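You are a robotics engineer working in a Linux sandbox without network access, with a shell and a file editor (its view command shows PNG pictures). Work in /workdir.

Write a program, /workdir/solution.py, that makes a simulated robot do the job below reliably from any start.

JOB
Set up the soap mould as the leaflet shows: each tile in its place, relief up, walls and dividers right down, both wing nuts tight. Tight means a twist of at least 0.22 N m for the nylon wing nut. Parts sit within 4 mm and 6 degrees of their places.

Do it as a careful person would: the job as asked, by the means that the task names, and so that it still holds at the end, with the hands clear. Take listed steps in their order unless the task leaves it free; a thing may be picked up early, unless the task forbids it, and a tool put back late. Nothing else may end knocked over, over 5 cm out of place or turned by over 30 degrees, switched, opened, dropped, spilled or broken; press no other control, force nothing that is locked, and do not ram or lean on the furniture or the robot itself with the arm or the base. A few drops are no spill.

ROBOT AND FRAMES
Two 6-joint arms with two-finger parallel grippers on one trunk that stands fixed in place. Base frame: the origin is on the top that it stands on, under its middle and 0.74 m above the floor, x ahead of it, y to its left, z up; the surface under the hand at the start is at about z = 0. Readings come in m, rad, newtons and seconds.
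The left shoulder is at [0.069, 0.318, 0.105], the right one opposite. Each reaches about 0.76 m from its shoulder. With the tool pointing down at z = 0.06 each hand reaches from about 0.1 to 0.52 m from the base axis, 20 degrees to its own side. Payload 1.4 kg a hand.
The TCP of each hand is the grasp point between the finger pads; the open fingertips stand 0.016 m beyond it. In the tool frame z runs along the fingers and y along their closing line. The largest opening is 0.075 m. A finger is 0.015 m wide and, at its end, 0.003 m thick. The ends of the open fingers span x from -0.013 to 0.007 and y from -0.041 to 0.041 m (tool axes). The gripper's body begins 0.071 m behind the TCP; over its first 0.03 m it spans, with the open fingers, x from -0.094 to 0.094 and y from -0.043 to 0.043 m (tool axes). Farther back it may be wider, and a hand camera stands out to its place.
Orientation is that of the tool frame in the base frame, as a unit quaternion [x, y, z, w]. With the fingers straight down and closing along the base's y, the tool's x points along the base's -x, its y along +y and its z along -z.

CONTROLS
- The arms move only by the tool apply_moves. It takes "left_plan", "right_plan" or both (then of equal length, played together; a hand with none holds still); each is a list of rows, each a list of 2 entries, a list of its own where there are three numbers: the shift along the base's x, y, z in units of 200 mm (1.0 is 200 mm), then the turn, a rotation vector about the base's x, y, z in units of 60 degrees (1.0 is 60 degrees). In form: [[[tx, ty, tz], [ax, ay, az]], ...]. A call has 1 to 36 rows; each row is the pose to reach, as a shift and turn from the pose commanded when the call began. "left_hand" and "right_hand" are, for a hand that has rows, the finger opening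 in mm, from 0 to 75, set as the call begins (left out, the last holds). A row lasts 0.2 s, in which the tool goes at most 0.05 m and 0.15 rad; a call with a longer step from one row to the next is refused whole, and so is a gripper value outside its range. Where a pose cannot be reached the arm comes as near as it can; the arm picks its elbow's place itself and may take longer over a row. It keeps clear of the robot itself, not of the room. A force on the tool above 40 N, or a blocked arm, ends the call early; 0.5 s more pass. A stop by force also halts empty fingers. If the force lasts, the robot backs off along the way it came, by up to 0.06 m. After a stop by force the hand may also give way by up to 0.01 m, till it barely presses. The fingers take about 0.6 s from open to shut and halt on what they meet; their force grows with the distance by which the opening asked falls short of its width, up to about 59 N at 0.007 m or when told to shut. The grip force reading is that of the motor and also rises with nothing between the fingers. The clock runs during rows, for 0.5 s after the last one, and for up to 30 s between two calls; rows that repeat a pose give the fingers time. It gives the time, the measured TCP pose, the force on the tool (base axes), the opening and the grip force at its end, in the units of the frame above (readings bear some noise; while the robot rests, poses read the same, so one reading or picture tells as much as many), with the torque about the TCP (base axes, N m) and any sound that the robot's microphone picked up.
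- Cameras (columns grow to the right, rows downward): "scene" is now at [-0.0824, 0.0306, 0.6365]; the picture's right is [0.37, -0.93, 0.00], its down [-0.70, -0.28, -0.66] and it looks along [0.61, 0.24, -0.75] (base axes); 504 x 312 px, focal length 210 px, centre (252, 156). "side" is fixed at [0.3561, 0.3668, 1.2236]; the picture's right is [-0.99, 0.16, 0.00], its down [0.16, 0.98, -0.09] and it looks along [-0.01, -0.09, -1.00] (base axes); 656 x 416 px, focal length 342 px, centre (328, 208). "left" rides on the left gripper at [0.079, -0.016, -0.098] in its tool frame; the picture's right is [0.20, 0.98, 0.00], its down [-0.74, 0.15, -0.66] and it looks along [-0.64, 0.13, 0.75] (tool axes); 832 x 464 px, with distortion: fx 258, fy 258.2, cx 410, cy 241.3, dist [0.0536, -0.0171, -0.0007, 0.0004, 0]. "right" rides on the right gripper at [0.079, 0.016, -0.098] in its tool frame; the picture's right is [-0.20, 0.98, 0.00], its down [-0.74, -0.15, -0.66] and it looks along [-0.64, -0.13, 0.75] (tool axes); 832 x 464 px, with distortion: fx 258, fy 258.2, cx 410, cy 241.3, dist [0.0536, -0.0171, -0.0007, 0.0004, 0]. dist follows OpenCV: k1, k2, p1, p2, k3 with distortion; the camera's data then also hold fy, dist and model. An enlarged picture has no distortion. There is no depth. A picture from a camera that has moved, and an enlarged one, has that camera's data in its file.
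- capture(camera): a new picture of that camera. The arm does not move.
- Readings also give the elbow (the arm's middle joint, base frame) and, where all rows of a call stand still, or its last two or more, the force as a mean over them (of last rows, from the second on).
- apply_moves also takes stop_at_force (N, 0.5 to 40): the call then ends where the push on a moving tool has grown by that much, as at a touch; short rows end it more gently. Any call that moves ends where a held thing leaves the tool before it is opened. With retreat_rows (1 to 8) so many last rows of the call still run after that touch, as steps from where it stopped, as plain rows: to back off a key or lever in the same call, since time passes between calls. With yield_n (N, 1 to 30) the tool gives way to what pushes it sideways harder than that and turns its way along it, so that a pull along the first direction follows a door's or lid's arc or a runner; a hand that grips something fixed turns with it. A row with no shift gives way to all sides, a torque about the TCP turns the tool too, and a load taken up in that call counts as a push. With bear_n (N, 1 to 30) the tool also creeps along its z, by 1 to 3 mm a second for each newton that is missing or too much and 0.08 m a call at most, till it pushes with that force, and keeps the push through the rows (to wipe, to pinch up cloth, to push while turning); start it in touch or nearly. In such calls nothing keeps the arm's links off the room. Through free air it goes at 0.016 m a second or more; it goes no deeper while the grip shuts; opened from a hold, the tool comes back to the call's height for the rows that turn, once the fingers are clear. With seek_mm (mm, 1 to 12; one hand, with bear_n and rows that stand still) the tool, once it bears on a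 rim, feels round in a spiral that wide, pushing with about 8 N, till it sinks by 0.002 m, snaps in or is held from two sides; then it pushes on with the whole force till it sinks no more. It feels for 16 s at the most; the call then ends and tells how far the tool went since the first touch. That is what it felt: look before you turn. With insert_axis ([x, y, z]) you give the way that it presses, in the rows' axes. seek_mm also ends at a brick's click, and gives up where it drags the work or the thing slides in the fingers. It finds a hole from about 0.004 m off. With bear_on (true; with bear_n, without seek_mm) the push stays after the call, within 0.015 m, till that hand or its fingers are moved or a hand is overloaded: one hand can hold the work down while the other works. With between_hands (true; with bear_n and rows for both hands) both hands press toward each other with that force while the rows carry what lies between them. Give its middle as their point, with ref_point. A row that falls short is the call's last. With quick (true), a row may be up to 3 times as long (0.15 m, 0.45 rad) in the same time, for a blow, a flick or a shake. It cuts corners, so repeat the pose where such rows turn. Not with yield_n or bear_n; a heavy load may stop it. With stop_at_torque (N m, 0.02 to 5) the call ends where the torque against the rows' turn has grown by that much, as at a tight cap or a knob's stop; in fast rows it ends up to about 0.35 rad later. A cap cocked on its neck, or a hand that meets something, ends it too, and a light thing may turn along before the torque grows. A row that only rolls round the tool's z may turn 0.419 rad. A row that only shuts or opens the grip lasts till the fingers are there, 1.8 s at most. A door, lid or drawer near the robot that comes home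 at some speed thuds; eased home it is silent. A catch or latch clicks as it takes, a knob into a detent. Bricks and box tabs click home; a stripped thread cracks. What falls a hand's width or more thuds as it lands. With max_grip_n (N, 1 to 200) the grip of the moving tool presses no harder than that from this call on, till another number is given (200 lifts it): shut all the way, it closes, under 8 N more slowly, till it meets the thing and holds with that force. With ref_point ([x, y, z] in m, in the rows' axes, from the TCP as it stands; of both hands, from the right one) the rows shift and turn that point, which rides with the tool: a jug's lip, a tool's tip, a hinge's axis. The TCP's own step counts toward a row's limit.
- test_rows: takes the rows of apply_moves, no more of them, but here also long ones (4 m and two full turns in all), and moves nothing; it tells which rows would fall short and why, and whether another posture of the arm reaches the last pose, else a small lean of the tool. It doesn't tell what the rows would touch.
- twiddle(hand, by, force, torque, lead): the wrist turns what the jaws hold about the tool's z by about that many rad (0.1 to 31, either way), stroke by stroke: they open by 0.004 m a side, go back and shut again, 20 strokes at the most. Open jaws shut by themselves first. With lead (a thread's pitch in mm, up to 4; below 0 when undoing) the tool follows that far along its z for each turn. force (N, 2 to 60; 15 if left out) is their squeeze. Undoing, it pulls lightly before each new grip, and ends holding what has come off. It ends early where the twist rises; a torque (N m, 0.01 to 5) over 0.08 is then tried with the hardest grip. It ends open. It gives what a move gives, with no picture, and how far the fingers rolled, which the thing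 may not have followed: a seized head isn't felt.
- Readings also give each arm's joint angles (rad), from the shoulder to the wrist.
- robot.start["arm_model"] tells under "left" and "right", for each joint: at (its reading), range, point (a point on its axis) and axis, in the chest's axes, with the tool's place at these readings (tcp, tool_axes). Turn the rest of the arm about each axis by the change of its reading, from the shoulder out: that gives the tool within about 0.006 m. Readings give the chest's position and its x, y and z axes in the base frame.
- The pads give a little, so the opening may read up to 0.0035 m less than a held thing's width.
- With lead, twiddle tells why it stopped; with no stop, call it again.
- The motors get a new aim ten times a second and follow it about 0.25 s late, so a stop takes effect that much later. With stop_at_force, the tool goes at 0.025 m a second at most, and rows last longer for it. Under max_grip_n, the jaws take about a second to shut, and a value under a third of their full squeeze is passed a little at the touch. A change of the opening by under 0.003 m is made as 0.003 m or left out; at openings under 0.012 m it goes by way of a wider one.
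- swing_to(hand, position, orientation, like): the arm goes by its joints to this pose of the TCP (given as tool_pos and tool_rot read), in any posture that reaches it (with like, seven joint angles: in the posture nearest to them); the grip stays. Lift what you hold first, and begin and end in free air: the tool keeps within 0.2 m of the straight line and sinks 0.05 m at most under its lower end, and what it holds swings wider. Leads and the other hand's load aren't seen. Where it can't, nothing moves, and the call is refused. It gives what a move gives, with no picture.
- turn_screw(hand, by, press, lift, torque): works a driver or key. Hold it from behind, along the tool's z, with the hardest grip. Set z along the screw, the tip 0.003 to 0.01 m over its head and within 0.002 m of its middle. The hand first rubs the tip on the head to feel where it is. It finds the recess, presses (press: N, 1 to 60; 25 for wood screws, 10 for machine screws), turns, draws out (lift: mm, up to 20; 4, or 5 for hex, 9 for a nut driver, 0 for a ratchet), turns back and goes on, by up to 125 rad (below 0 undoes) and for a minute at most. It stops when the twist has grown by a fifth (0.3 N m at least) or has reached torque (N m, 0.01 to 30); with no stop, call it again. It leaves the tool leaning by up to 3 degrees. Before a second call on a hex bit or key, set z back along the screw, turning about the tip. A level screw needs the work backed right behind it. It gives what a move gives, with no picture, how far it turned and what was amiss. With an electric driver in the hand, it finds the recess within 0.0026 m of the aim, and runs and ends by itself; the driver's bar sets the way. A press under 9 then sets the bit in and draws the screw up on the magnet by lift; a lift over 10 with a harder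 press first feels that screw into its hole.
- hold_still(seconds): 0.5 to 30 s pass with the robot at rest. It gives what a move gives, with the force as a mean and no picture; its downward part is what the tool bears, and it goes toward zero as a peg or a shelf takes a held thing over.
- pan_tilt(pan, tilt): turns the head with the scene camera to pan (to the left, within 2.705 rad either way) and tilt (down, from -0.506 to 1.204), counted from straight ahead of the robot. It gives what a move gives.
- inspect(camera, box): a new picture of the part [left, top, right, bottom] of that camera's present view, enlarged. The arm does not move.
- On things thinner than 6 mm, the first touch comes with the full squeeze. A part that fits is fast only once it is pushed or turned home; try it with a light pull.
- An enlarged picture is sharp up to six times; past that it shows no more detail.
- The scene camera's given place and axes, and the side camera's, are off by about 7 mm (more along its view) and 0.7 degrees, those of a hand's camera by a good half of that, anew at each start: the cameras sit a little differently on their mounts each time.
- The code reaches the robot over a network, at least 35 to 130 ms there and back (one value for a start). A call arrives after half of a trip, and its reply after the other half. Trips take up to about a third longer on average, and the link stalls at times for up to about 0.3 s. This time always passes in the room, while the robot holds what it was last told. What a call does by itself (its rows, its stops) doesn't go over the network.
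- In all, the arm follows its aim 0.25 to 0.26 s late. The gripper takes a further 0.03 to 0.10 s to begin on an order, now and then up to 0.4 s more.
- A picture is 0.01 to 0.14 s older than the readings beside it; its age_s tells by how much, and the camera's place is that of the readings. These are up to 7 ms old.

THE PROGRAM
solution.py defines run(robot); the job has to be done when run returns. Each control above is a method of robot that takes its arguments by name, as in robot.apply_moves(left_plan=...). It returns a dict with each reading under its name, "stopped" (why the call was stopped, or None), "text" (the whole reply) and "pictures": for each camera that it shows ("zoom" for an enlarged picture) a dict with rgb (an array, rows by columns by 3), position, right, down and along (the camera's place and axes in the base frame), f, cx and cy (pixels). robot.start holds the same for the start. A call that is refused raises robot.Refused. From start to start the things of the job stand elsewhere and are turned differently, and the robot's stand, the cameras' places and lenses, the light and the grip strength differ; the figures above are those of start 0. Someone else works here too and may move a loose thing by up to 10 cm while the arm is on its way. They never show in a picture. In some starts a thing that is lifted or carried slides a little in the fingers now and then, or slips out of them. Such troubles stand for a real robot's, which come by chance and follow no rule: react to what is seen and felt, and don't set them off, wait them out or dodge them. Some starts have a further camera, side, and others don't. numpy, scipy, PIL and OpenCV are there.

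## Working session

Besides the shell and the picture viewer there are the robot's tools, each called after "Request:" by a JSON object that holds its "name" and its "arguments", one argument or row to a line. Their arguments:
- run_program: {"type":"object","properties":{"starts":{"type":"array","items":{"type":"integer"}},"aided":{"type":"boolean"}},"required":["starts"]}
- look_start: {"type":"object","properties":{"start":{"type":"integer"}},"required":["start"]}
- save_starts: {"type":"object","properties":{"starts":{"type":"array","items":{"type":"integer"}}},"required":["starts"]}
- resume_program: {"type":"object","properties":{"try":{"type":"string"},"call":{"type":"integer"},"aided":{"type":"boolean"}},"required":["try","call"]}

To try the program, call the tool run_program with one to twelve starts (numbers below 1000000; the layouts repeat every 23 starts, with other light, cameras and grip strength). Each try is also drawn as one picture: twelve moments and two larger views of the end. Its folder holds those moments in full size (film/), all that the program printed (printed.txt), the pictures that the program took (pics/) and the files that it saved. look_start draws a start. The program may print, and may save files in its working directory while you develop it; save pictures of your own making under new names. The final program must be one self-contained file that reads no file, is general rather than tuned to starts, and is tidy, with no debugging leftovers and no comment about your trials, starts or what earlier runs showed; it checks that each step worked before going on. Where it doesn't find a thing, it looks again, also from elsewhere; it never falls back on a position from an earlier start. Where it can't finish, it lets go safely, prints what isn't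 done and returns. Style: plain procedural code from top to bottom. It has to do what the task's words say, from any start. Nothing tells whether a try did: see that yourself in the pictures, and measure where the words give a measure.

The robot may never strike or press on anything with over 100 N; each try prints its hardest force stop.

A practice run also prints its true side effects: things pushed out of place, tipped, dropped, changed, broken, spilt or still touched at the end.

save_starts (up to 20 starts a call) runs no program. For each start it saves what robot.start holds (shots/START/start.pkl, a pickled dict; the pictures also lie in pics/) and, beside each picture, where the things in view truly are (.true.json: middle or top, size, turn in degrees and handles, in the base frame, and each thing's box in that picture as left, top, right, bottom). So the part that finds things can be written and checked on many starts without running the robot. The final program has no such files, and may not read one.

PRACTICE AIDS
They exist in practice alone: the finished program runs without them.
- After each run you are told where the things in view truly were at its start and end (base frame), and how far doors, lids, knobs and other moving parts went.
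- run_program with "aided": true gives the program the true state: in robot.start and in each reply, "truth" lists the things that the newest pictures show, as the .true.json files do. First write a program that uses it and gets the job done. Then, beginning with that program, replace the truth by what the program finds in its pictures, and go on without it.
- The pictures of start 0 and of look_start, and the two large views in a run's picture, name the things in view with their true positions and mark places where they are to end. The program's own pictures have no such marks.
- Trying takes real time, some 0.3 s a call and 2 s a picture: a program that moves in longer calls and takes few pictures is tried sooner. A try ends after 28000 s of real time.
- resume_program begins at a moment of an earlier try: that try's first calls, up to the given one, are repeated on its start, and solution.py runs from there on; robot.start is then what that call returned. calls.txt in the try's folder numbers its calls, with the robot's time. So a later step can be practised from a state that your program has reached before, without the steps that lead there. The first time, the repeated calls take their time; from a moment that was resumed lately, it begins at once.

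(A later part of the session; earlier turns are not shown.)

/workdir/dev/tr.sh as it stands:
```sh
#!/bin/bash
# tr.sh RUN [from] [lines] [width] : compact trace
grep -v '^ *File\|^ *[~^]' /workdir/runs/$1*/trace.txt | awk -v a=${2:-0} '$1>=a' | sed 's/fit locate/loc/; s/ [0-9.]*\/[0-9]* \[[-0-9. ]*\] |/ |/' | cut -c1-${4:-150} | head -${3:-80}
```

```bash
cd /workdir; cat src/4_planning.py
```

```text
# ---------------------------------------------------------------- keeping clear of things

def grid(xs, ys, zs, radius):
    return np.array([(x, y, z, radius) for x in xs for y in ys for z in zs], float) / 1000


def finger_balls():
    """Balls (x, y, z, radius) that cover a finger; y counts outward from its pad."""
    balls = []
    for z in (15.5, 13, 10, 7, 4, 1, -2.5, -6, -10):
        back, thickness = -5 - 0.79 * (16 - z), 3.1 + 0.174 * (16 - z)
        balls.append(grid(np.linspace(back + 0.5, 7, int((7 - back) / 5) + 2), (0.8, thickness - 0.5), [z], 0.5))
    for z, back, thickness in ((-16, -30, 9), (-23, -34, 12), (-31, -40, 15), (-39, -48, 19), (-47, -58, 23), (-55, -72, 27)):
        balls.append(grid(np.linspace(back + 3, 5, int((7 - back) / 9) + 2), (3.5, thickness - 3), [z], 4.5))
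    return np.vstack(balls)


FINGER_BALLS = finger_balls()
PALM_BALLS = np.vstack([grid(np.linspace(-62, -6, 4), np.linspace(-42, 42, 5), [-80], 17), grid([-86], np.linspace(-42, 42, 5), [-73], 17),
                        grid([-44], [0], (-120, -160, -200, -240), 50), grid((15, 35, 55), (-8, 8), [-122], 16)])
FOREARM_BALLS, WRIST_BALLS = grid([0], [0], (0, 70, 130, 190, 252), 48), grid((-58, -30, 0), [0], [74], 36)


def hand_balls(arm, opening):
    camera = grid([83], [-16 * SIDE[arm]], [-103], 25)
    return np.vstack([(FINGER_BALLS + [0, opening / 2, 0, 0]) * [1, k, 1, 1] for k in (-1, 1)] + [PALM_BALLS, camera])


def part_balls(kind, in_hand):
    low, high = SHAPES[kind]["box"] * 1000
    balls = grid(*[np.linspace(a, b, int((b - a) / 12) + 2) for a, b in zip(low, high)], 0)
    balls[:, :3] = apply(in_hand, balls[:, :3])
    return balls


def block_at(T, box):
    """An obstacle: the box (low corner, high corner) in the frame T."""
    box = np.asarray(box, float)
    T, half = T @ pose(p=box.mean(0)), (box[1] - box[0]) / 2
    extent = np.abs(T[:3, :3]) @ half
    return T, half, T[:3, 3] - extent, T[:3, 3] + extent


ROBOT_BOXES = ([(pose(ry(-0.31), (-0.006, 0, 0.15)), [[-0.08, -0.035, -0.05], [0, 0.035, 0.55]]),
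                (pose(), [[-0.05, -0.04, 0], [0.025, 0.04, 0.115]]), (pose(), [[-0.05, -0.055, 0], [0.055, 0.055, 0.04]])]
               + [(pose(p=arm_foot(arm)), box) for arm in ARMS
                  for box in ([[-0.05, -0.05, 0], [0.06, 0.05, 0.15]], [[-0.04, -0.1, 0], [0.04, 0.1, 0.022]])])
FINGER_BOXES = np.array([[(-18, 0, 0), (7.5, 6.2, 16)], [(-30.5, 0, -16), (7.5, 9, 0)],
                         [(-45, 0, -36), (8, 19, -16)], [(-74, 0, -60), (8, 29, -36)]]) / 1000
BODY_BOXES = np.array([[(-102, -60, -97), (11, 60, -57)], [(-94, -50, -290), (6, 50, -97)], [(0, -41, -140), (108, 41, -78)]]) / 1000
BENCH, CELL = np.array([[0.03, -0.72], [0.78, 0.92]]), 0.004
UNSEEN = block_at(pose(), [[0.12, -1, 0], [1, 1, 0.085]])


def hand_blocks(T, opening):
    fingers = [np.sort((box + [0, opening / 2, 0]) * [1, k, 1], 0) for box in FINGER_BOXES for k in (-1, 1)]
    return [block_at(T, box) for box in fingers + list(BODY_BOXES)]


def link_blocks(job, arm, q):
    frames = job["stand"][arm] @ links(arm, q + job["joint_error"][arm])
    return [block_at(T, mask["box"]) for T, mask in zip(frames, (LINK_MASK, LINK_MASK, WRIST_MASK))]


def free_of_clutter(clutter, xy):
    """How far each point lies from the bench's edges and from the things on it that are not part of the job."""
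    return sample(clutter, (xy - BENCH[0])[..., ::-1] / CELL)


def obstacles(job, without=()):
    stand = pose(p=np.mean([job["stand"][arm][:3, 3] for arm in ARMS], 0))
    blocks = [block_at(stand @ T, box) for T, box in ROBOT_BOXES] + job["walls"] + [UNSEEN] * (not job["calibrated"])
    for name, T in job["poses"].items():
        if name not in without:
            solid = SHAPES[job["kind"][name]]
            blocks = blocks + [block_at(T, box) for box in (solid["boxes"] if name in ("base", "rack") else [solid["box"]])]
    return {"blocks": blocks, "clutter": job["clutter"]}


def clearance(poses, balls, around, most=0.04, bench=True):
    """For each pose, the least gap between the balls that it carries and the bench or the obstacles."""
    points = balls[:, :3] @ poses[:, :3, :3].transpose(0, 2, 1) + poses[:, None, :3, 3]
    radius, height = np.broadcast_to(balls[:, 3], points.shape[:2]), points[..., 2]
    gap = np.minimum((height - radius).min(1), most) if bench else np.full(len(poses), most)
    if "clutter" in around:
        beside = free_of_clutter(around["clutter"], points[..., :2]) + 0.3 * np.maximum(height - 0.08, 0)
        gap = np.minimum(gap, (np.maximum(beside, height - 0.32) - radius).min(1))
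    low, high = (points - radius[..., None]).min(1) - most, (points + radius[..., None]).max(1) + most
    for T, half, block_low, block_high in around.get("blocks", []):
        near = np.nonzero((low < block_high).all(1) & (high > block_low).all(1))[0]
        if len(near):
            out = np.abs((points[near] - T[:3, 3]) @ T[:3, :3]) - half
            gap[near] = np.minimum(gap[near], (norm(np.maximum(out, 0)) + np.minimum(out.max(2), 0) - radius[near]).min(1))
    return gap


def room_for_arm(job, arm, q, around):
    _, fore, wrist = (job["stand"][arm] @ T for T in links(arm, q + job["joint_error"][arm]))
    return np.minimum(clearance(fore, FOREARM_BALLS, around), clearance(wrist, WRIST_BALLS, around))


def route(job, arm, start, end, balls, around):
    """A list of joint angles from start to end that goes up, across and down again, and the room along it."""
    def rise(q, height):
        T = tool_for(job, arm, q)
        steps = np.arange(0.01, height - T[2, 3], 0.01)
        higher = joints_for(job, arm, pose(p=np.outer(steps, [0, 0, 1])) @ T)[0]
        return np.vstack([q, np.clip(higher, Q_LOW + 0.02, Q_HIGH - 0.02)])

    def across(a, b):
        return np.linspace(a, b, int(np.abs(b - a).max() / 0.035) + 2)

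    best = None
    for height, drawn_in in ((0, 0), (0.07, 0), (0.11, 0), (0.15, 0), (0.19, 0), (0.24, 0), (0.19, 0.5), (0.24, 0.5), (0.3, 0), (0.3, 0.9)):
        up, down = rise(start, height), rise(end, height)[::-1]
        corners = [up[-1], down[0]]
        if drawn_in:
            corners[1:1] = [q + drawn_in * np.array([0, 1, 1, 0, 0, 0]) * ([0, -0.5, 1.9, 0, 0, 0] - q) for q in corners]
        path = np.vstack([up] + [across(a, b) for a, b in zip(corners, corners[1:])] + [down])
        tools = tool_for(job, arm, path)
        room = np.minimum(clearance(tools, balls, around), room_for_arm(job, arm, path, around))
        gone = np.r_[0, np.cumsum(norm(np.diff(tools[:, :3, 3], axis=0)) + 0.1 * norm(np.diff(path[:, 3:], axis=0)))]
        wanted = np.minimum(0.02, np.minimum(room[0] - 0.002 + 0.2 * gone, room[-1] - 0.002 + 0.2 * (gone[-1] - gone)))
        lack = (wanted - room).max()
        if best is None or lack < best[2] - 0.001:
            best = path, room, lack
        if lack <= 0.001:
            break
    return best[:2]


# ---------------------------------------------------------------- grasps

def grasps_across(kind, axis, box, anchors, angles, least_area):
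    """Tool poses in a part's frame that close along axis on the box (mm), the fingertips at the anchors."""
    box, found = np.array(box, float).reshape(3, 2).T / 1000, []
    pad = np.array([(x, 0, z) for z in np.arange(15, -20, -2.0) for x in np.arange(6.5, -5 - 0.79 * (16 - z), -2.0)]) / 1000
    closing, first = np.eye(3)[axis], np.eye(3)[2 if axis < 2 else 0]
    for sign in (-1, 1):
        for angle in angles:
            along = rot(closing * angle) @ -first
            R = np.c_[np.cross(sign * closing, along), sign * closing, along]
            for anchor in anchors(along):
                T = pose(R, np.array(anchor) / 1000 - R @ [0.001, 0, 0.016])
                touch = apply(T, pad)
                touch = touch[((touch >= box[0]) & (touch <= box[1])).all(1)]
                if len(touch) * 4 >= least_area:
                    lever = touch.mean(0) - middle(kind)
                    lever[2] *= 0.3
                    span = max(SHAPES[kind]["box"][1] - SHAPES[kind]["box"][0])
                    cost = 100 / min(len(touch) * 4, 330) + (norm(lever) / (0.012 + 0.12 * span)) ** 2
                    found.append((T, box[1, axis] - box[0, axis], cost + 1.5 * (box[1, axis] - box[0, axis] > 0.06)))
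    return found


def grasp_table(kind):
    def at(xs, ys, zs):
        return lambda along: [(x, y, z) for x in xs for y in ys for z in zs]

    def on_wings(along):
        (y, z), (way_y, way_z) = np.abs(along[1:]), np.sign(along[1:])
        if z > 0.88:
            return [[0, 0, 15.5] + 7.5 * along]
        return [(0, way_y * (6.3 - 6.2 * z), 15.5 + way_z * 6.2 * y * min(1, 2 * z))]

    def on_edges(xs, reach):
        return lambda along: [(x, np.sign(along[1]) * (reach - 6.3 * abs(along[0])), 25) for x in xs]

    angles = np.radians(np.arange(0, 360, 7.5 if kind == "nut" else 10))
    if kind in TILES:
        box = (-33.5, 33.5, -23.5, 23.5, 0, 13)
        ways = [(1, box, at((-18, 0, 18), [0], (3.8, 6.5, 9.2)), 70), (0, box, at([0], (-10, 0, 10), (3.8, 6.5, 9.2)), 70)]
    elif kind == "wall":
        box = (-140, 140, -7, 7, 0, 50)
        ways = [(1, box, at((-85, -60, -18, 0, 18, 60, 85), [0], [25]), 150), (2, box, on_edges((-128, -100, -70, -35, 0, 35, 70, 100, 128), 4.5), 90)]
    elif kind == "block":
        box = (-15, 15, -51, 51, 0, 50)
        ways = [(0, box, at([0], (-30, -15, 0, 15, 30), (18, 25, 32)), 150), (2, box, at((-3, 3), (-36, -20, 20, 36), [25]), 150)]
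    elif kind == "long divider":
        box = (-111.5, 111.5, -2, 2, 0, 50)
        ways = [(1, box, at((-70, -12, 0, 12, 70), [0], (18, 25, 32)), 150), (2, box, on_edges((-100, -80, -58, -12, 12, 58, 80, 100), 1.2), 20)]
    elif kind == "short divider":
        box = (-55.5, 55.5, -2, 2, 0, 50)
        ways = [(1, box, at((-36, -28, -20, -12, 12, 20, 28, 36), [0], (18, 27, 34)), 150), (2, box, on_edges((-46, -32, -18, 18, 32, 46), 1.2), 20)]
    elif kind == "cleat":
        box = (-15, 15, -78, 78, 10, 24)
        ways = [(0, box, at([0], (-60, -40, -20, 0, 20, 40, 60), (13, 16, 19)), 90), (2, box, at((-5, 5), (-45, -20, 20, 45), [17]), 120)]
    else:
        ways = [(0, (-19, 19, -7, 7, 10, 21), on_wings, 20)]
    found = [g for axis, box, anchors, area in ways for g in grasps_across(kind, axis, box, anchors, angles, area)]
    tools, widths, costs = (np.array(column) for column in zip(*found))
    body = np.vstack([PALM_BALLS] + [hand_balls(arm, 0)[-1:] for arm in ARMS])
    free = clearance(tools, body, {"blocks": [block_at(pose(), SHAPES[kind]["box"])]}, bench=False) > 0.001
    upright = np.max([-(turn @ tools)[:, 2, 2] for turn in alike(kind)], 0) > 0.75
    return {"tool": tools[free], "width": widths[free], "cost": costs[free], "upright": upright[free]}


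GRASPS = {kind: grasp_table(kind) for kind in ENTRY}
BACK_OFF = shift(0, 0, -0.045)


def grasp_at(kind, a, index):
    return {"arm": ARMS[a], "index": index, "tool": GRASPS[kind]["tool"][index], "width": GRASPS[kind]["width"][index]}


def room_for_hand(arm, tools, width, around):
    """The least gap that the hand, open by width, keeps on its way in to each tool pose."""
    return np.min([clearance(tools @ shift(0, 0, -back), hand_balls(arm, width), around, 0.012, False) for back in (0, 0.02, 0.045)], 0)


def jaws_for(arm, T, width, around):
    """How wide to open around a part: about halfway to its neighbours."""
    return min(width + np.clip(room_for_hand(arm, T[None], width, around)[0] * 1.5, 0.003, 0.018), 0.075)


def reach_cost(job, arm, tools, lift):
    """What it costs an arm to work at these tool poses and above them; infinite where it cannot."""
    margin = np.min([joints_for(job, arm, T)[1] for T in (tools, shift(0, 0, lift) @ tools, tools @ shift(0, 0, -0.025))], 0)
    lean = np.arccos(np.clip(-tools[..., 2, 2], -1, 1))
    return np.where((margin > 0.025) & (lean < 1.1), 0.1 / np.clip(margin + 0.02, 0.01, 0.3) + (lean / 0.6) ** 2, np.inf)


def roll_of(T):
    return np.arctan(T[2, 0] / T[2, 1])


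def as_gripped(kind, T):
    """The pose that a part's grasps go by. A lying nut may have rolled onto a wing; the hand follows that slope only a little."""
    if not lies_flat(kind, T):
        return T
    return pose(T[:3, :3] @ rz(-0.7 * roll_of(T)), np.r_[T[:2, 3], 0.0075 + 0.007 * abs(roll_of(T))])


def grasp_costs(job, name, T, around, seat=False, only=None):
    """The cost of each grasp (arms by grasps) for taking or leaving a part at the pose T."""
    kind = job["kind"][name]
    table = GRASPS[kind]
    tools = as_gripped(kind, T) @ table["tool"]
    costs = np.array([reach_cost(job, arm, tools, ENTRY[kind] + 0.008 if seat else 0.025) for arm in ARMS]) + table["cost"] / 2
    if only is not None:
        costs[~only] = np.inf
    for row, arm in zip(costs, ARMS):
        for width in np.unique(table["width"][np.isfinite(row)]):
            k = np.nonzero(np.isfinite(row) & (table["width"] == width))[0]
            room, over_bench = room_for_hand(arm, tools[k], width, around), clearance(tools[k], hand_balls(arm, width), {}, 0.004)
            room = np.minimum(room, room_for_arm(job, arm, joints_for(job, arm, tools[k])[0], around) - 0.006)
            cramped = (1 if seat else 3) * (1 - room / 0.012) ** 2 + 2 * np.maximum(1 - room / 0.0015, 0) + 0.4 * (1 - over_bench / 0.004) ** 2
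            row[k] += np.where(np.minimum(room, over_bench) > 0.0002, cramped, np.inf)
    return costs


def spots_for(kind, rests, around):
    """Free places on the bench for a part: its poses when let go, its poses at rest, and how cramped each place is.

    rests holds pairs of turns, as let go and as at rest."""
    places = [(x, y) for x in np.arange(0.14, 0.53, 0.035) for y in np.arange(-0.48, 0.6, 0.04)]
    shifts, spots = pose(p=np.c_[places, np.zeros(len(places))]), []
    balls = part_balls(kind, pose())
    for yaw in np.arange(12) * np.pi / 6:
        for held, rest in rests:
            held, rest = (shifts @ resting(kind, rz(yaw) @ R) for R in (held, rest))
            room = clearance(rest, balls, around, bench=False)
            spots += [(held[k], rest[k], 2 * (1 - room[k] / 0.04) ** 2) for k in np.nonzero(room > 0.014)[0]]
    spots = [spots[k] for k in np.random.default_rng(0).permutation(len(spots))[:900]]
    return [np.array(column) for column in zip(*spots)]


def seat_costs(job, name, seat, around):
    """The poses in which a part fits a seat, and for each the costs of leaving it there."""
    kind = job["kind"][name]
    turns = [pose(rz(a)) for a in np.arange(12) * np.pi / 6] if kind == "nut" else alike(kind)
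    goals = [job["poses"]["base"] @ seat @ turn for turn in turns]
    return goals, np.array([grasp_costs(job, name, goal, around, seat=True) for goal in goals])


def shunned(job, kind):
    """An extra cost for each grasp (arms by grasps) that is much like one which has failed."""
    tools = GRASPS[kind]["tool"]
    costs = np.zeros((len(ARMS), len(tools)))
    for failed in job["failed"].get(kind, []):
        gap = norm(tools[:, :3, 3] - failed["tool"][:3, 3]) / 0.03 + norm((tools[:, :3, :3] - failed["tool"][:3, :3]).reshape(-1, 9))
        costs[ARMS.index(failed["arm"])] += 2 * np.maximum(1 - gap, 0)
    return costs


# ---------------------------------------------------------------- planning a move
# A plan names a part, a grasp and the part's goal. There it goes into a seat, to the other hand's next grasp, or onto the bench.

def plan_by_way_of_bench(job, name, taking, leaving, around):
    """The first of several moves that bring a part to its seat with new grips in between, or None."""
    kind = job["kind"][name]
    table, rests = GRASPS[kind], [(np.eye(3), np.eye(3))]
    if kind == "nut":
        rests = [(rx(a), np.eye(3)) for a in np.radians([-15, 0, 15])] + [(rx(np.pi / 2),) * 2]
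    spots = spots_for(kind, [[R @ turn[:3, :3] for R in pair] for pair in rests for turn in alike(kind)], around)
    if not spots or kind in DIVIDERS:
        return None
    held, rest, cramped = spots
    useful = [np.argsort(row)[:min(np.isfinite(row).sum(), 25)] for row in np.vstack([taking, leaving])]
    common = np.argsort(table["cost"] + 9 * ~table["upright"] * (kind != "nut") + np.random.default_rng(0).random(len(table["cost"])))
    for more, most_moves in ((0, 2), (200, 4)):
        k = np.unique(np.concatenate(useful + [common[:more]]))
        put, take = (np.vstack([bench_costs(job, kind, poses[n:n + 100], k) for n in range(0, len(poses), 100)]) for poses in (held, rest))
        to_go = leaving[:, k]
        for _ in range(1, most_moves):
            onward = take + to_go
            total = (taking[:, k] + put).min((1, 2)) + onward.min((1, 2)) + cramped
            best = {"cost": np.inf}
            for n in np.argsort(total)[:40]:
                if best["cost"] <= total[n] + 1.0:
                    break
                only = np.zeros(taking.shape, bool)
                only[:, k] = np.isfinite(onward[n])
                after = (grasp_costs(job, name, rest[n], around, only=only)[:, k] + to_go).min()
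                first = taking + grasp_costs(job, name, held[n], around, only=np.isfinite(taking))
                if first.min() + after + cramped[n] < best["cost"]:
                    grasp = grasp_at(kind, *np.unravel_index(first.argmin(), first.shape))
                    best = {"name": name, "grasp": grasp, "goal": held[n], "cost": first.min() + after + cramped[n]}
            if "name" in best:
                return best
            to_go = (put + (onward.min((1, 2)) + cramped)[:, None, None]).min(0)
    return None


def bench_costs(job, kind, poses, k):
    """The costs (poses by arms by grasps) of the grasps k for a part on the bench, as if nothing stood near it."""
    tools, over_bench = np.array([as_gripped(kind, T) for T in poses])[:, None] @ GRASPS[kind]["tool"][k], {}
    tilts = [tuple(np.round(T[2], 4)) for T in poses]
    for tilt, row in zip(tilts, tools):
        if tilt not in over_bench:
            over_bench[tilt] = np.where(clearance(row, hand_balls("left", 0.05), {}) > 0.0002, GRASPS[kind]["cost"][k] / 2, np.inf)
    return np.stack([reach_cost(job, arm, tools, 0.025) + [over_bench[tilt] for tilt in tilts] for arm in ARMS], 1)


HAND_OVER_GAP, HAND_OVER_BACK = 0.02, 0.07


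def room_between_hands(kind, given, k):
    """How near two hands come when one, with each of the grasps k, takes a part from the other's grasp."""
    tools, widths, room = GRASPS[kind]["tool"][k], GRASPS[kind]["width"][k], np.full(len(k), 0.03)
    for width in np.unique(widths):
        n = widths == width
        for back in shift(0, 0, 0), shift(0, 0, -HAND_OVER_BACK / 2), shift(0, 0, -HAND_OVER_BACK):
            coming = clearance(tools[n] @ back, hand_balls(other_arm(given["arm"]), min(width + HAND_OVER_GAP, 0.075)),
                               {"blocks": hand_blocks(given["tool"], given["width"])}, 0.03, False)
            going = clearance(inv(tools[n]) @ given["tool"] @ back, hand_balls(given["arm"], min(given["width"] + HAND_OVER_GAP, 0.075)),
                              {"blocks": hand_blocks(pose(), width)}, 0.03, False)
            room[n] = np.min([room[n], coming, going], 0)
    return room


def margin_to_meet(job, arm, tools):
    return np.minimum(joints_for(job, arm, tools)[1], joints_for(job, arm, tools @ shift(0, 0, -HAND_OVER_BACK))[1])


def room_to_meet(job, tools, around):
    """The least gap that both arms, with their tools at these poses or drawn back, keep from all else and from each other's links."""
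    room = []
    for arm in ARMS:
        other, poses = other_arm(arm), np.array([tools[arm], tools[arm] @ shift(0, 0, -HAND_OVER_BACK)])
        near = dict(around, blocks=around["blocks"] + link_blocks(job, other, joints_for(job, other, tools[other])[0]))
        room += [clearance(poses, hand_balls(arm, 0.06), near), room_for_arm(job, arm, joints_for(job, arm, poses)[0], near)]
    return np.min(room)


def plan_by_way_of_other_hand(job, name, taking, leaving, around):
    """A move that passes a part from hand to hand in the air, so that it can be turned any way; or None."""
    kind, rng = job["kind"][name], np.random.default_rng(job["setbacks"])
    table, options = GRASPS[kind], []
    onward = np.minimum(leaving, np.where(table["upright"], 12 + table["cost"], np.inf))
    airborne = pose(Rotation.random(12000, rng).as_matrix(), rng.uniform((0.18, -0.25, 0.08), (0.46, 0.3, 0.26), (12000, 3)))
    reached = [airborne[margin_to_meet(job, arm, airborne) > 0.12] for arm in ARMS]
    for flat in np.argsort((taking + 2.5 * rng.random(taking.shape)).ravel())[:min(np.isfinite(taking).sum(), 20)]:
        a, g = np.unravel_index(flat, taking.shape)
        given = grasp_at(kind, a, g)
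        k = np.argsort(onward[1 - a] + rng.random(len(onward[0])))[:min(np.isfinite(onward[1 - a]).sum(), 160)]
        room = room_between_hands(kind, given, k)
        k, room = k[room > 0.007][:40], room[room > 0.007][:40]
        goals = reached[a] @ inv(given["tool"])
        margin = np.minimum(margin_to_meet(job, ARMS[1 - a], goals[:, None] @ table["tool"][k]), margin_to_meet(job, ARMS[a], reached[a])[:, None])
        centre = goals[:, :3, :3] @ middle(kind) + goals[:, :3, 3]
        over_mould = np.clip(1.6 - norm(apply(inv(job["poses"]["base"]), centre)[:, :2] / [0.2, 0.12]), 0, 1)
        cost = np.where(margin > 0.08, 0.3 / np.clip(margin, 0.01, 0.4), np.inf) + (12 * centre[:, 2] + 2 * over_mould)[:, None]
        cost += taking[a, g] + onward[1 - a, k] + 3 * (1 - room / 0.03) ** 2
        best = np.unravel_index(np.argsort(cost.ravel())[:min(np.isfinite(cost).sum(), 60)], cost.shape)
        options += [{"name": name, "grasp": given, "goal": goals[n], "next grasp": grasp_at(kind, 1 - a, k[m]), "cost": cost[n, m]} for n, m in zip(*best)]
    for plan in sorted(options, key=lambda plan: plan["cost"]):
        tools = {grasp["arm"]: plan["goal"] @ grasp["tool"] for grasp in (plan["grasp"], plan["next grasp"])}
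        if clearance(plan["goal"][None], part_balls(kind, pose()), around)[0] > 0.025 and room_to_meet(job, tools, around) > 0.022:
            return plan
    return None


def rough_grasp(job, name):
    """Any grip that gets hold of a part, askew if need be: for one that lies too far off or too awkwardly. None if there is none."""
    kind, T, rng, n = job["kind"][name], job["poses"][name], np.random.default_rng(job["setbacks"]), 30000
    half = np.ptp(SHAPES[kind]["box"], axis=0) / 2
    narrow = T[:3, :3].T[half < 0.035]
    closing = np.vstack([rng.choice(np.vstack([narrow, -narrow]), n // 3), rz(rng.uniform(0, 2 * np.pi, n - n // 3))[:, 1]])
    down = closing * closing[:, 2:] - [0, 0, 1] + 1e-9
    along = np.einsum("nij,nj->ni", rot(closing * rng.uniform(-1.1, 1.1, (n, 1))), down / norm(down)[:, None])
    tips, across = rng.uniform(-1, 1, (n, 3)) * np.maximum(0.8 * half, half - 0.006), closing @ T[:3, :3] + 1e-9
    ends = np.sort([(-half - tips) / across, (half - tips) / across], 0)
    tips = apply(T, middle(kind) + tips + across * (ends[0].max(1) + ends[1].min(1))[:, None] / 2)
    R = np.stack([np.cross(closing, along), closing, along], -1)
    tools = pose(R, tips - R @ [0.001, 0, 0.016])
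    skew = np.arccos(np.minimum(np.abs(closing @ narrow.T).max(1), 1))
    fitness = (skew / 0.4) ** 2 + (norm(tips - 0.008 * along - apply(T, middle(kind))) / (0.005 + 0.25 * half.max())) ** 2
    fitness[tips[:, 2] < 0.0015 + 0.0063 * np.abs(R[:, 2, 0])] = np.inf
    around, best = obstacles(job), {"cost": np.inf}
    for arm in ARMS:
        costs = fitness + reach_cost(job, arm, tools, 0.025)
        k = np.argsort(costs)[:min(np.isfinite(costs).sum(), 500)]
        for width in (0.025, 0.045, 0.06, 0.075) if len(k) else ():
            room = np.minimum(room_for_hand(arm, tools[k], width, around), room_for_arm(job, arm, joints_for(job, arm, tools[k])[0], around))
            clear = (room > 0.001) & (clearance(tools[k], hand_balls(arm, width), {}) > 0.0003)
            cost = np.where(clear, costs[k] + 5 * (1 - np.minimum(room / 0.006, 1)) ** 2, np.inf)
            if cost.min() < best["cost"]:
                tool = inv(as_gripped(kind, T)) @ tools[k[cost.argmin()]]
                best = {"arm": arm, "index": None, "tool": tool, "width": width - 0.003, "cost": cost.min()}
    return best if "arm" in best else None


def plan_aside(job, name, grasp):
    """A move that lays a part at a free place within easy reach, if possible much as it is turned now; or None."""
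    kind, T, arm, around = job["kind"][name], job["poses"][name], grasp["arm"], obstacles(job, [name])
    level = levelled(kind, T)[0][:3, :3]
    choices = [[(level, level), (T[:3, :3], level)]] + [[(R @ turn[:3, :3],) * 2 for turn in alike(kind)] for R in rest_turns(kind)]
    for held, rest, cramped in filter(None, (spots_for(kind, rests, around) for rests in choices)):
        tools = np.array([as_gripped(kind, goal) for goal in held]) @ grasp["tool"]
        centre, let_go_at = (poses[:, :3, :3] @ middle(kind) + poses[:, :3, 3] for poses in (rest, held))
        cost = reach_cost(job, arm, tools, 0.025) + 2 * cramped + 20 * (let_go_at - centre)[:, 2]
        cost += 4 * norm(centre - T[:3, 3]) + 40 * np.maximum(np.abs(norm(centre - arm_foot(arm)) - 0.3) - 0.06, 0)
        cost[clearance(tools, hand_balls(arm, grasp["width"]), {}) < -0.003] = np.inf
        for k in np.argsort(cost)[:np.isfinite(cost).sum()]:
            q = joints_for(job, arm, tools[k:k + 1])[0]
            if min(room_for_hand(arm, tools[k:k + 1], 0.075, around)[0], room_for_arm(job, arm, q, around)[0]) > 0.008:
                return {"name": name, "grasp": grasp, "goal": held[k], "cost": cost[k], "rough": True}
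    return None


def plan_move(job, names, seats):
    """The best next move for one of the named parts toward one of the seats (kind, pose on the base), or None."""
    options, known, held = [], {}, job["held"]
    for name in names:
        kind, around = job["kind"][name], obstacles(job, [name])
        taking = shunned(job, kind) + (np.inf if held else grasp_costs(job, name, job["poses"][name], around))
        if held and held["index"] is not None and held["setbacks"] < 2:
            taking[ARMS.index(held["arm"]), held["index"]] = 0
        for n in [n for n, (other, _) in enumerate(seats) if other == kind]:
            known[n] = known.get(n) or seat_costs(job, name, seats[n][1], around)
            goals, leaving = known[n]
            total = taking + leaving
            k, a, g = np.unravel_index(total.argmin(), total.shape)
            plan = {"name": name, "grasp": grasp_at(kind, a, g), "goal": goals[k], "seat": seats[n][1], "cost": total.min()}
            options.append((plan, taking, leaving.min(0) + shunned(job, kind), around))
    options = [option for option in options if np.isfinite(option[1].min() + option[2].min())]
    options.sort(key=lambda option: (option[0]["cost"], option[1].min() + option[2].min()))
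    for plan, taking, leaving, around in options:
        detour = plan["cost"] > 9 and plan_by_way_of_bench(job, plan["name"], taking, leaving, around)
        if detour and detour["cost"] / 2 + 2 < plan["cost"]:
            return detour
        if np.isfinite(plan["cost"]):
            return plan
    for plan, taking, leaving, around in options:
        plan = plan_by_way_of_other_hand(job, plan["name"], taking, leaving, around)
        if plan:
            return plan
    for name in names:
        grasp = held or rough_grasp(job, name)
        plan = grasp and plan_aside(job, name, grasp)
        if plan:
            return plan
    return None
```

View /workdir/dev/a.png

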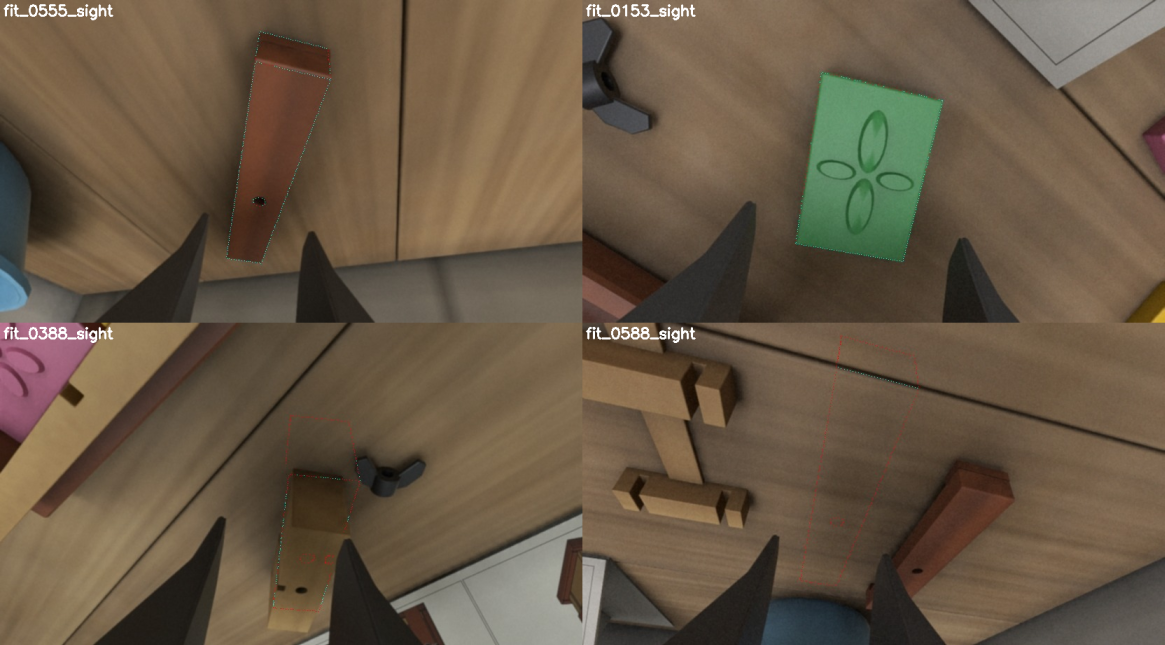

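```bash
cd /workdir; n=$(grep "plan_move wall" runs/053_start110/trace.txt | head -1 | cut -d' ' -f1); dev/tr.sh 053_start110 $n 175 150 | grep -v "marks\|out_of"
```

```text
236 loc x1 left | leaf 2 0.91/250 [0.2 -0.4 0.2 0. -0.1 0. ]
236 misfit leaf [0.5 0.3] [0.2 -0.4 0.2 0. -0.1 0. ]
236 ==== next_move t=442 real=364 placed=6 424MB
236 plan_move wall 1 left g236 seat cost 1.2 [309 13 17]
238 fit sight x1 left | wall 1 0.79/272 [0.3 -0.1 0. 0. -0.1 -0.1]
240 line_up [-0.5 -0.4 0.2 0. 0. 0.1] F[0 0 2] lag[0 3 -5]
242 set_jaws left 0.0 -> 13.5 54.0 at [385.9 261.3 41.2] F[0 0 2] lag[-1 2 -5]
242 misfit wall [390. 31.9] [-256.7 36.5 31.9 -139.9 113.3 0. ]
243 misfit wall [390. 54.8] [-256.4 34.2 51.5 139.3 -112.4 1.5]
247 loc x1 left | base 0.89/735 [-2.4 -1.3 0. 0. 0. -0.1] | wall 1 0.75/452 [-0.4 0.3 0.6 -0.2 0.4 0.4]
247 misfit wall [6.8 36. ] [-3.1 4.2 34.3 0.4 0.6 0.8]
248 line_up [0. 0.3 -1.2 0.2 -0.2 0. ] F[1 -1 1] lag[-2 -2 -2]
249 lower [-1.3 0.3 13.8 -0.1 -0.3 -0.2] z 71.5 F[2 -1 9] lag[0 -2 -16]
252 loc x1 left | wall 1 0.86/438 [0.4 -0.1 -0.2 0.2 0.1 -0.2]
252 misfit wall [0.9 11.5] [0. -0.9 11.2 -0.4 0.1 0. ]
253 scrub z 58.1 F[0 2 1] lag[-1 -2 -3]
254 lower [-0.5 -0.5 0.5 -0.2 0.6 -0.5] z 58.1 F[1 1 3] lag[0 -1 -4]
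257 loc x1 left | wall 1 0.83/288 [0.1 -0.2 0. 0.1 0.3 -0.2]
257 misfit wall [1.7 -1.3] [0.6 -0.8 -1.4 -0.6 0. -0.3]
264 lower [-0.9 0.8 1. 0.2 0.5 -0.2] z 58.1 F[0 -1 6] lag[5 -5 -6]
267 loc x1 left | wall 1 0.83/297 [0. 0. 0. 0.1 -0.1 0. ]
274 lower [-0.6 0.5 1.1 0.2 0.6 0. ] z 58.3 F[1 -2 5] lag[9 -5 -5]
277 loc x1 left | wall 1 0.81/315 [0. 0. 0. 0. 0. 0.]
277 push_outward None
279 set_jaws left 32.0 -> 31.5 0.1 at [309.5 13.3 59.4] F[0 2 -1] lag[3 -1 0]
283 loc x1 left | wall 1 0.81/525 [-0.3 -0.3 -0.4 -0.3 -0.1 0.1]
283 misfit wall [0.7 -0.1] [0.3 0.3 -0.4 0.3 0.1 0.1]
283 ==== next_move t=495 real=412 placed=7 424MB
283 plan_move wall 2 left g132 seat cost 5.4 [190 32 18]
285 fit sight x1 left | wall 2 0.94/258 [0.2 0.1 0. 0. 0. -0.1]
287 line_up [-0.4 0.9 1.5 0.1 0.1 0.1] F[2 -1 0] lag[1 2 3]
290 set_jaws left 0.0 -> 13.5 53.9 at [377.5 217.3 40.5] F[2 1 1] lag[1 1 1]
290 misfit wall [328.1 -17.9] [202.3 -91.2 -18. 0. 0. -80.3]
291 misfit wall [327.4 2.8] [201.9 -92.4 2. 0.3 0.2 -80.2]
291 route lacks least 0 ends [24. 19.]
296 loc x4 left | wall 2 0.58/436 [-0.3 0.2 -0.1 0. 0.3 0.1]
296 misfit wall [6.4 30.5] [6.3 -0.7 28.7 0.1 -0.7 0.1]
299 line_up [-0.1 -0.1 -0.7 0. 0. -0.1] F[1 1 0] lag[-1 -3 0]
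301 lower [-0.2 0.1 2.8 0. -0.2 0. ] z 59.8 F[1 5 8] lag[-1 -4 -7]
304 loc x1 left | wall 2 0.78/335 [1.1 0.2 -1.4 -0.2 1.2 0.1]
304 misfit wall [0.9 5.5] [-0.4 0.2 2.3 -0.1 1.3 0. ]
305 scrub z 57.9 F[0 2 6] lag[-1 -3 -5]
306 lower [-0.4 0.1 1. -1.4 0. -0.1] z 57.8 F[-1 6 6] lag[-1 -3 -6]
309 loc x1 left | wall 2 0.78/329 [-1. 0. 1.1 -0.1 -1.3 -0.1]
309 misfit wall [0.6 -0.2] [-0.3 0.2 -0.7 -0.1 0.2 -0.1]
318 lower [2.2 0. 1. -0.2 -1.2 -0.5] z 57.7 F[2 5 6] lag[-17 -2 -7]
321 loc x1 left | wall 2 0.78/324 [-0.1 -0.2 0.1 -0.1 -0.1 -0.2]
328 lower [2.7 -0.5 1.1 -0.3 -1.7 -0.8] z 58.2 F[3 4 6] lag[-17 -1 -6]
331 loc x1 left | wall 2 0.76/319 [-0.3 -0.2 0.1 0. -0.2 -0.2]
337 lower [1.6 0.2 1.4 -0.3 -2.1 -1.2] z 59.5 F[3 6 5] lag[-16 -2 -6]
340 loc x1 left | wall 2 0.75/306 [0.1 -0.4 -0.2 0. 0.1 -0.4]
340 push_outward None
342 set_jaws left 32.0 -> 31.5 0.0 at [200.5 93.5 58.5] F[2 1 -1] lag[-4 1 1]
346 loc x1 left | wall 2 0.87/319 [-0.1 -1.1 0.1 0.8 -0.2 0. ]
346 misfit wall [1.9 0.6] [-0.1 -1.1 0.1 0.8 -0.2 0. ]
346 ==== next_move t=571 real=477 placed=8 424MB
346 plan_move block 2 right g22 seat cost 1.2 [228 -99 18]
349 fit sight x1 right | block 2 0.90/215 [0.9 0.2 0. 0. 0. -0.3]
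351 line_up [0.2 -1.2 2.8 -0.1 0. 0.1] F[1 1 0] lag[-1 1 -8]
353 set_jaws right 0.0 -> 29.7 54.0 at [456.6 -505.4 39.2] F[0 1 2] lag[0 2 -6]
357 loc x1 right | block 2 0.82/150 [-0.4 0. 7.1 0.2 -0.8 0.3]
357 misfit block [4.9 84.6] [2.8 3.5 84.4 -0.1 -0.8 -0.4]
358 line_up [0.2 0.5 0.7 -0.3 -0.2 0.2] F[1 0 0] lag[-1 1 2]
359 lower [0.2 0.4 0. -0.3 -0.2 0.2] z 134.2 F[1 0 0] lag[-1 0 2]
359 wall_faces [52.5 -50.9]
359 misfit block [1.6 70.3] [-0.3 -1.3 70. 0.3 -0.2 0.2]
360 lower [-1.8 -0.1 5.7 0.1 -0.6 0.1] z 113.9 F[2 2 4] lag[0 1 -4]
362 loc x1 right | block 2 0.78/159 [0.1 -0.2 0. 0.2 0.1 0. ]
362 wall_faces [52.5 -50.8]
362 misfit block [1.8 50.4] [-0.1 -1.5 50. 0.4 0. 0.1]
365 line_up [-0.5 -0.2 1.8 0.3 -0.6 -0.1] F[0 1 1] lag[1 1 -1]
366 lower [-0.3 -0.7 1. 0.1 -0.4 -0.1] z 109.2 F[-1 1 0] lag[1 1 -2]
366 wall_faces [52.5 -50.8]
366 misfit block [0.9 45.4] [0.7 0. 45. 0.4 0.1 -0.1]
367 lower [0. -0.5 0.5 0.1 -0.3 -0.1] z 71.8 F[-1 1 0] lag[1 1 -2]
367 wall_faces [52.5 -50.8]
367 misfit block [0.6 7.8] [0.4 0.3 7.6 0.3 0.1 -0.1]
368 lower [-0.1 -0.3 1.8 0.1 0. -0.1] z 64.0 F[-2 0 5] lag[1 1 -4]
368 wall_faces [52.5 -50.8]
368 misfit block [0.5 -0.2] [0.3 -0.1 -0.2 0. 0.1 -0.1]
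370 set_jaws right 45.8 -> 45.7 0.2 at [225.7 -99. 64.3] F[1 0 0] lag[0 0 1]
373 loc x1 right | block 2 0.97/154 [0.5 -0.4 -0.1 0.5 0.3 0.2]
373 misfit block [1.3 0.4] [-0.5 0.4 -0.1 -0.5 -0.3 0.2]
373 ==== next_move t=612 real=507 placed=9 424MB
373 plan_move block 1 right g542 bench cost 4.0 [385 -40 0]
375 fit sight x1 right | block 1 0.95/143 [0.1 -0.1 0. 0. 0. 0. ]
376 line_up [0.1 -0.2 -0.5 0.1 0.3 0. ] F[0 0 2] lag[0 1 -2]
378 set_jaws right 0.0 -> 29.7 53.7 at [180. -301.3 45.9] F[1 0 1] lag[0 2 -1]
381 line_up [-0.2 -0.5 -0.5 -0.2 -0.1 -0.1] F[0 0 0] lag[-3 4 -3]
382 lower [0.6 0.5 0.8 0. 0.1 0.1] z 44.6 F[1 -1 2] lag[-3 4 -4]
384 set_jaws right 48.0 -> 47.8 0.0 at [388.9 -45.6 45.1] F[0 0 1] lag[0 1 0]
385 ==== next_move t=637 real=520 placed=9 424MB
385 plan_move block 1 left g1003 seat cost 1.6 [269 142 18]
388 fit sight x3 left | block 1 0.20/173 [-1.2 -0.2 0. 0. 0. -0.1]
388 sight SETBACK the block is not where it was seen
388 !!!! the block is not where it was seen
388 ==== take_stock t=648 real=525 placed=9 424MB
401 fit find_group x1 head | block 2 0.93/112 [0.3 -0.1 0.1 0.3 0.3 0.2]
401 find_group base 0.9314440557630193
401 survey 2 views block 1:0.91[432 -64 0]
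401 best_guess block 1 head 6 0.95 [433 -64 -1] up[0. 0. 100.] yaw 33 1s
401 fit guess_head x13 
405 best_guess block 1 right 8 0.96 [431 -64 0] up[0. 0. 100.] yaw 33 2s
405 fit guess_right x12 
405 misfit block [290.8 -17.8] [-177.3 -196. -18. -0.2 -0.1 -47.3]
405 ==== next_move t=673 real=544 placed=9 424MB
405 plan_move block 1 left g967 seat cost 2.8 [268 144 17]
408 fit sight x1 left | block 1 0.96/204 [0.1 -0.1 0. 0. 0. 0.1]
412 line_up [-0.2 -0.4 1.2 0.1 0.1 -0.3] F[-1 0 0] lag[1 -3 -5]
416 set_jaws left 0.0 -> 29.5 53.9 at [435.2 -73.6 38.2] F[-2 1 0] lag[0 -1 0]
420 loc x1 left | block 1 0.91/217 [-0.3 0.4 -0.6 -0.3 0. 0.3]
420 misfit block [5.5 93.9] [-4.3 0.1 93.9 0. 0. -1.3]
422 line_up [-0.2 0.6 -0.6 0.1 0.2 0.3] F[2 -1 1] lag[2 1 1]
423 lower [-0.1 0.7 0.3 0.1 0.2 0.4] z 125.9 F[1 -1 2] lag[2 1 1]
423 wall_faces [-52.3 50. ]
423 misfit block [2.2 70.6] [0.6 2. 70.4 0.3 -0.1 0.4]
424 lower [-0.3 0.3 6.2 -0.3 -0.5 0.1] z 105.8 F[1 0 6] lag[2 1 -5]
426 loc x1 left | block 1 0.77/224 [0. 0.1 0. -0.1 0.1 0.1]
426 wall_faces [-52.5 49.4]
426 misfit block [0.9 50.4] [0.8 0.2 50.1 -0.3 -0.1 0. ]
432 line_up [-0.6 0.5 -1. 0.2 0. 0. ] F[1 -1 1] lag[4 -2 0]
433 lower [-0.4 0.3 5.6 0.2 0. 0. ] z 105.0 F[-1 0 8] lag[4 -2 -5]
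435 loc x1 left | block 1 0.75/226 [0.3 -0.2 -0.3 0. 0.1 0. ]
435 wall_faces [-52.5 49.9]
435 misfit block [1. 50.1] [0.7 0.6 49.9 0.2 -0.1 0.1]
439 line_up [-0.7 -0.1 -0.9 0.1 0.3 -0.1] F[2 0 0] lag[5 -4 1]
440 lower [-0.7 -0.3 5.9 -0.2 0. -0.2] z 105.3 F[-1 0 7] lag[5 -3 -5]
442 loc x1 left | block 1 0.78/230 [0.1 -0.1 -0.3 -0.1 0.1 0. ]
442 wall_faces [-52.5 49.9]
442 misfit block [0.9 50.4] [0.1 0.9 50.3 0.1 0. 0. ]
442 wall_faces [-52.5 49.9]
442 !!!! a wall stands too far in for the end block
442 ==== take_stock t=726 real=586 placed=8 424MB
454 fit find_group x1 head | base 0.92/733 [-2.7 0.4 0.1 0. 0. -0.1] | block 2 0.93/111 [0.3 -0.1 0.1 0.3 0.2 0.2]
454 find_group base 0.9120656555057307
454 survey 2 views 
454 ==== next_move t=736 real=601 placed=8 424MB
454 plan_move block 1 left g967 rough cost 2.9 [245 519 0]
457 line_up [0.8 0.1 0.7 0. 0. 0.2] F[0 0 0] lag[-3 3 -3]
458 lower [0.6 0.4 1.9 -0.1 0. 0.3] z 37.2 F[0 0 4] lag[-3 2 -5]
460 set_jaws left 48.0 -> 47.5 0.1 at [238.6 527. 37.6] F[-1 0 -1] lag[0 0 1]
461 ==== take_stock t=754 real=613 placed=8 424MB
474 fit find_group x1 head | block 2 0.94/115 [0.3 -0.1 0.1 0.4 0.3 0.1]
474 find_group base 0.9239607241238528
487 survey 4 views block 1:0.72[271 545 15]
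487 best_guess block 1 head 5 0.91 [245 520 0] up[0. 0. 100.] yaw -137 1s
487 fit guess_head x27 
492 best_guess block 1 left 8 0.98 [246 520 0] up[-1. 0. 100.] yaw -136 3s
492 fit guess_left x18 
492 misfit block [430.3 33.1] [367. 86.7 32.8 56.2 170.3 -0.2]
492 ==== next_move t=803 real=655 placed=8 424MB
492 plan_move wall 2 left g3 seat cost 1.0 [189 33 18]
497 loc x1 left | wall 2 0.84/349 [-0.9 -0.6 0.1 -0.2 -0.7 0.1]
500 line_up [0.1 -1.2 0.9 -0.2 0. 0.1] F[0 0 0] lag[-2 1 -5]
502 set_jaws left 0.0 -> 13.5 53.8 at [190.9 31. 58.4] F[0 1 3] lag[-1 1 -5]
502 misfit wall [2.6 0.6] [-0.5 -1.7 0. -0.2 0.2 -0.4]
502 misfit wall [2.6 0.6] [-0.5 -1.7 0. -0.2 0.2 -0.4]
509 lower [0.3 -0.5 1.1 -0.1 -0.6 0. ] z 58.6 F[2 -1 4] lag[-8 3 -8]
512 loc x1 left | wall 2 0.87/214 [0.4 -0.1 0.5 0.2 0.1 0.2]
512 push_outward None
514 set_jaws left 32.0 -> 31.5 0.2 at [188.9 30.6 58.9] F[0 -1 -1] lag[-3 1 1]
518 loc x1 left | wall 2 0.89/296 [-0.5 0.2 -0.3 0.1 0. 0. ]
518 misfit wall [0.6 -0.3] [-0.5 0.2 -0.3 0.1 0. 0. ]
518 ==== next_move t=835 real=678 placed=9 424MB
518 plan_move block 1 left g510 seat cost 2.0 [269 143 17]
521 fit sight x1 left | block 1 0.98/215 [-0.3 -0.2 0. 0. 0. 0. ]
```

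```bash
cd /workdir; grep 'route lacks\|STOPPED\|TEXT' runs/05[23]*/trace.txt | cut -c6-190 | grep -v "TEXT swing\|TEXT pan" | head -70
```

```text
052_start102/trace.txt:609 STOPPED apply_moves stopped in row 17 (left hand): the held thing left the tool; the commanded pose is now the measured one
052_start102/trace.txt:618 STOPPED apply_moves stopped in row 16 (left hand): the held thing left the tool; the commanded pose is now the measured one
052_start102/trace.txt:633 STOPPED apply_moves stopped in row 32 (left hand): the held thing left the tool; the commanded pose is now the measured one
052_start102/trace.txt:651 STOPPED apply_moves stopped in row 31 (left hand): the held thing left the tool; the commanded pose is now the measured one
052_start102/trace.txt:660 STOPPED apply_moves stopped in row 32 (left hand): the held thing left the tool; the commanded pose is now the measured one
052_start102/trace.txt:689 STOPPED apply_moves stopped in row 3 (left hand): the held thing left the tool; the commanded pose is now the measured one
052_start105/trace.txt:660 STOPPED apply_moves stopped in row 3 (left hand): the held thing left the tool; the commanded pose is now the measured one
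052_start106/trace.txt:625 STOPPED apply_moves stopped in row 1 (right hand): the held thing left the tool; the commanded pose is now the measured one
052_start106/trace.txt:631 STOPPED apply_moves stopped in row 2 (right hand): the held thing left the tool; the commanded pose is now the measured one
052_start107/trace.txt:792 STOPPED apply_moves stopped in row 20 (left hand): the held thing left the tool; the commanded pose is now the measured one
052_start107/trace.txt:851 STOPPED apply_moves stopped in row 32 (left hand): the held thing left the tool; the commanded pose is now the measured one
052_start107/trace.txt:858 STOPPED apply_moves stopped in row 25 (left hand): the held thing left the tool; the commanded pose is now the measured one
053_start109/trace.txt:131 STOPPED apply_moves stopped in row 3 (left hand): the held thing left the tool; the commanded pose is now the measured one
053_start109/trace.txt:663 STOPPED apply_moves stopped in row 32 (left hand): the held thing left the tool; the commanded pose is now the measured one
053_start109/trace.txt:752 STOPPED apply_moves stopped in row 3 (left hand): the held thing left the tool; the commanded pose is now the measured one
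053_start110/trace.txt:198 route lacks least -3 ends [9. 12.]
053_start110/trace.txt:291 route lacks least 0 ends [24. 19.]
053_start110/trace.txt:805 STOPPED apply_moves stopped in row 32 (right hand): the held thing left the tool; the commanded pose is now the measured one
053_start110/trace.txt:988 STOPPED apply_moves stopped in row 20 (left hand): the held thing left the tool; the commanded pose is now the measured one
053_start112/trace.txt:301 route lacks least -7 ends [24. 18.]
053_start112/trace.txt:687 STOPPED apply_moves stopped in row 24 (left hand): the held thing left the tool; the commanded pose is now the measured one
053_start112/trace.txt:853 STOPPED apply_moves stopped in row 32 (right hand): the held thing left the tool; the commanded pose is now the measured one
053_start113/trace.txt:606 STOPPED apply_moves stopped in row 25 (left hand): the held thing left the tool; the commanded pose is now the measured one
053_start113/trace.txt:621 STOPPED apply_moves stopped in row 28 (left hand): the held thing left the tool; the commanded pose is now the measured one
053_start113/trace.txt:693 STOPPED apply_moves stopped in row 3 (left hand): the held thing left the tool; the commanded pose is now the measured one
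053_start113/trace.txt:732 STOPPED apply_moves stopped in row 3 (left hand): the held thing left the tool; the commanded pose is now the measured one
053_start113/trace.txt:921 STOPPED apply_moves stopped in row 3 (left hand): the held thing left the tool; the commanded pose is now the measured one
053_start114/trace.txt:590 STOPPED apply_moves stopped in row 19 (left hand): the held thing left the tool; the commanded pose is now the measured one
053_start114/trace.txt:598 STOPPED apply_moves stopped in row 32 (left hand): the held thing left the tool; the commanded pose is now the measured one
053_start114/trace.txt:612 STOPPED apply_moves stopped in row 32 (left hand): the held thing left the tool; the commanded pose is now the measured one
053_start114/trace.txt:619 STOPPED apply_moves stopped in row 18 (left hand): the held thing left the tool; the commanded pose is now the measured one
053_start114/trace.txt:634 STOPPED apply_moves stopped in row 32 (left hand): the held thing left the tool; the commanded pose is now the measured one
053_start114/trace.txt:641 STOPPED apply_moves stopped in row 32 (left hand): the held thing left the tool; the commanded pose is now the measured one
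053_start114/trace.txt:671 STOPPED apply_moves stopped in row 1 (left hand): the held thing left the tool; the commanded pose is now the measured one
053_start114/trace.txt:743 TEXT apply_moves left hand out of reach, approached as far as the arm can: row 3 (row 3: the arm would meet the robot's body; short by 0.003 m and 0.0 rad)
053_start114/trace.txt:744 TEXT apply_moves left hand out of reach, approached as far as the arm can: row 1 (row 1: the arm would meet the robot's body; short by 0.003 m and 0.0 rad)
053_start114/trace.txt:755 TEXT apply_moves right hand out of reach, approached as far as the arm can: row 9 (row 9: the arm would meet the robot's body; short by 0.006 m and 0.0 rad)
053_start114/trace.txt:759 TEXT apply_moves right hand out of reach, approached as far as the arm can: row 1 (row 1: the arm would meet the robot's body; short by 0.004 m and 0.0 rad)
053_start114/trace.txt:815 STOPPED apply_moves stopped in row 24 (left hand): the held thing left the tool; the commanded pose is now the measured one
053_start114/trace.txt:830 STOPPED apply_moves stopped in row 32 (left hand): the held thing left the tool; the commanded pose is now the measured one
053_start114/trace.txt:904 STOPPED apply_moves stopped in row 2 (left hand): the held thing left the tool; the commanded pose is now the measured one
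053_start114/trace.txt:909 STOPPED apply_moves stopped in row 3 (left hand): the held thing left the tool; the commanded pose is now the measured one
```

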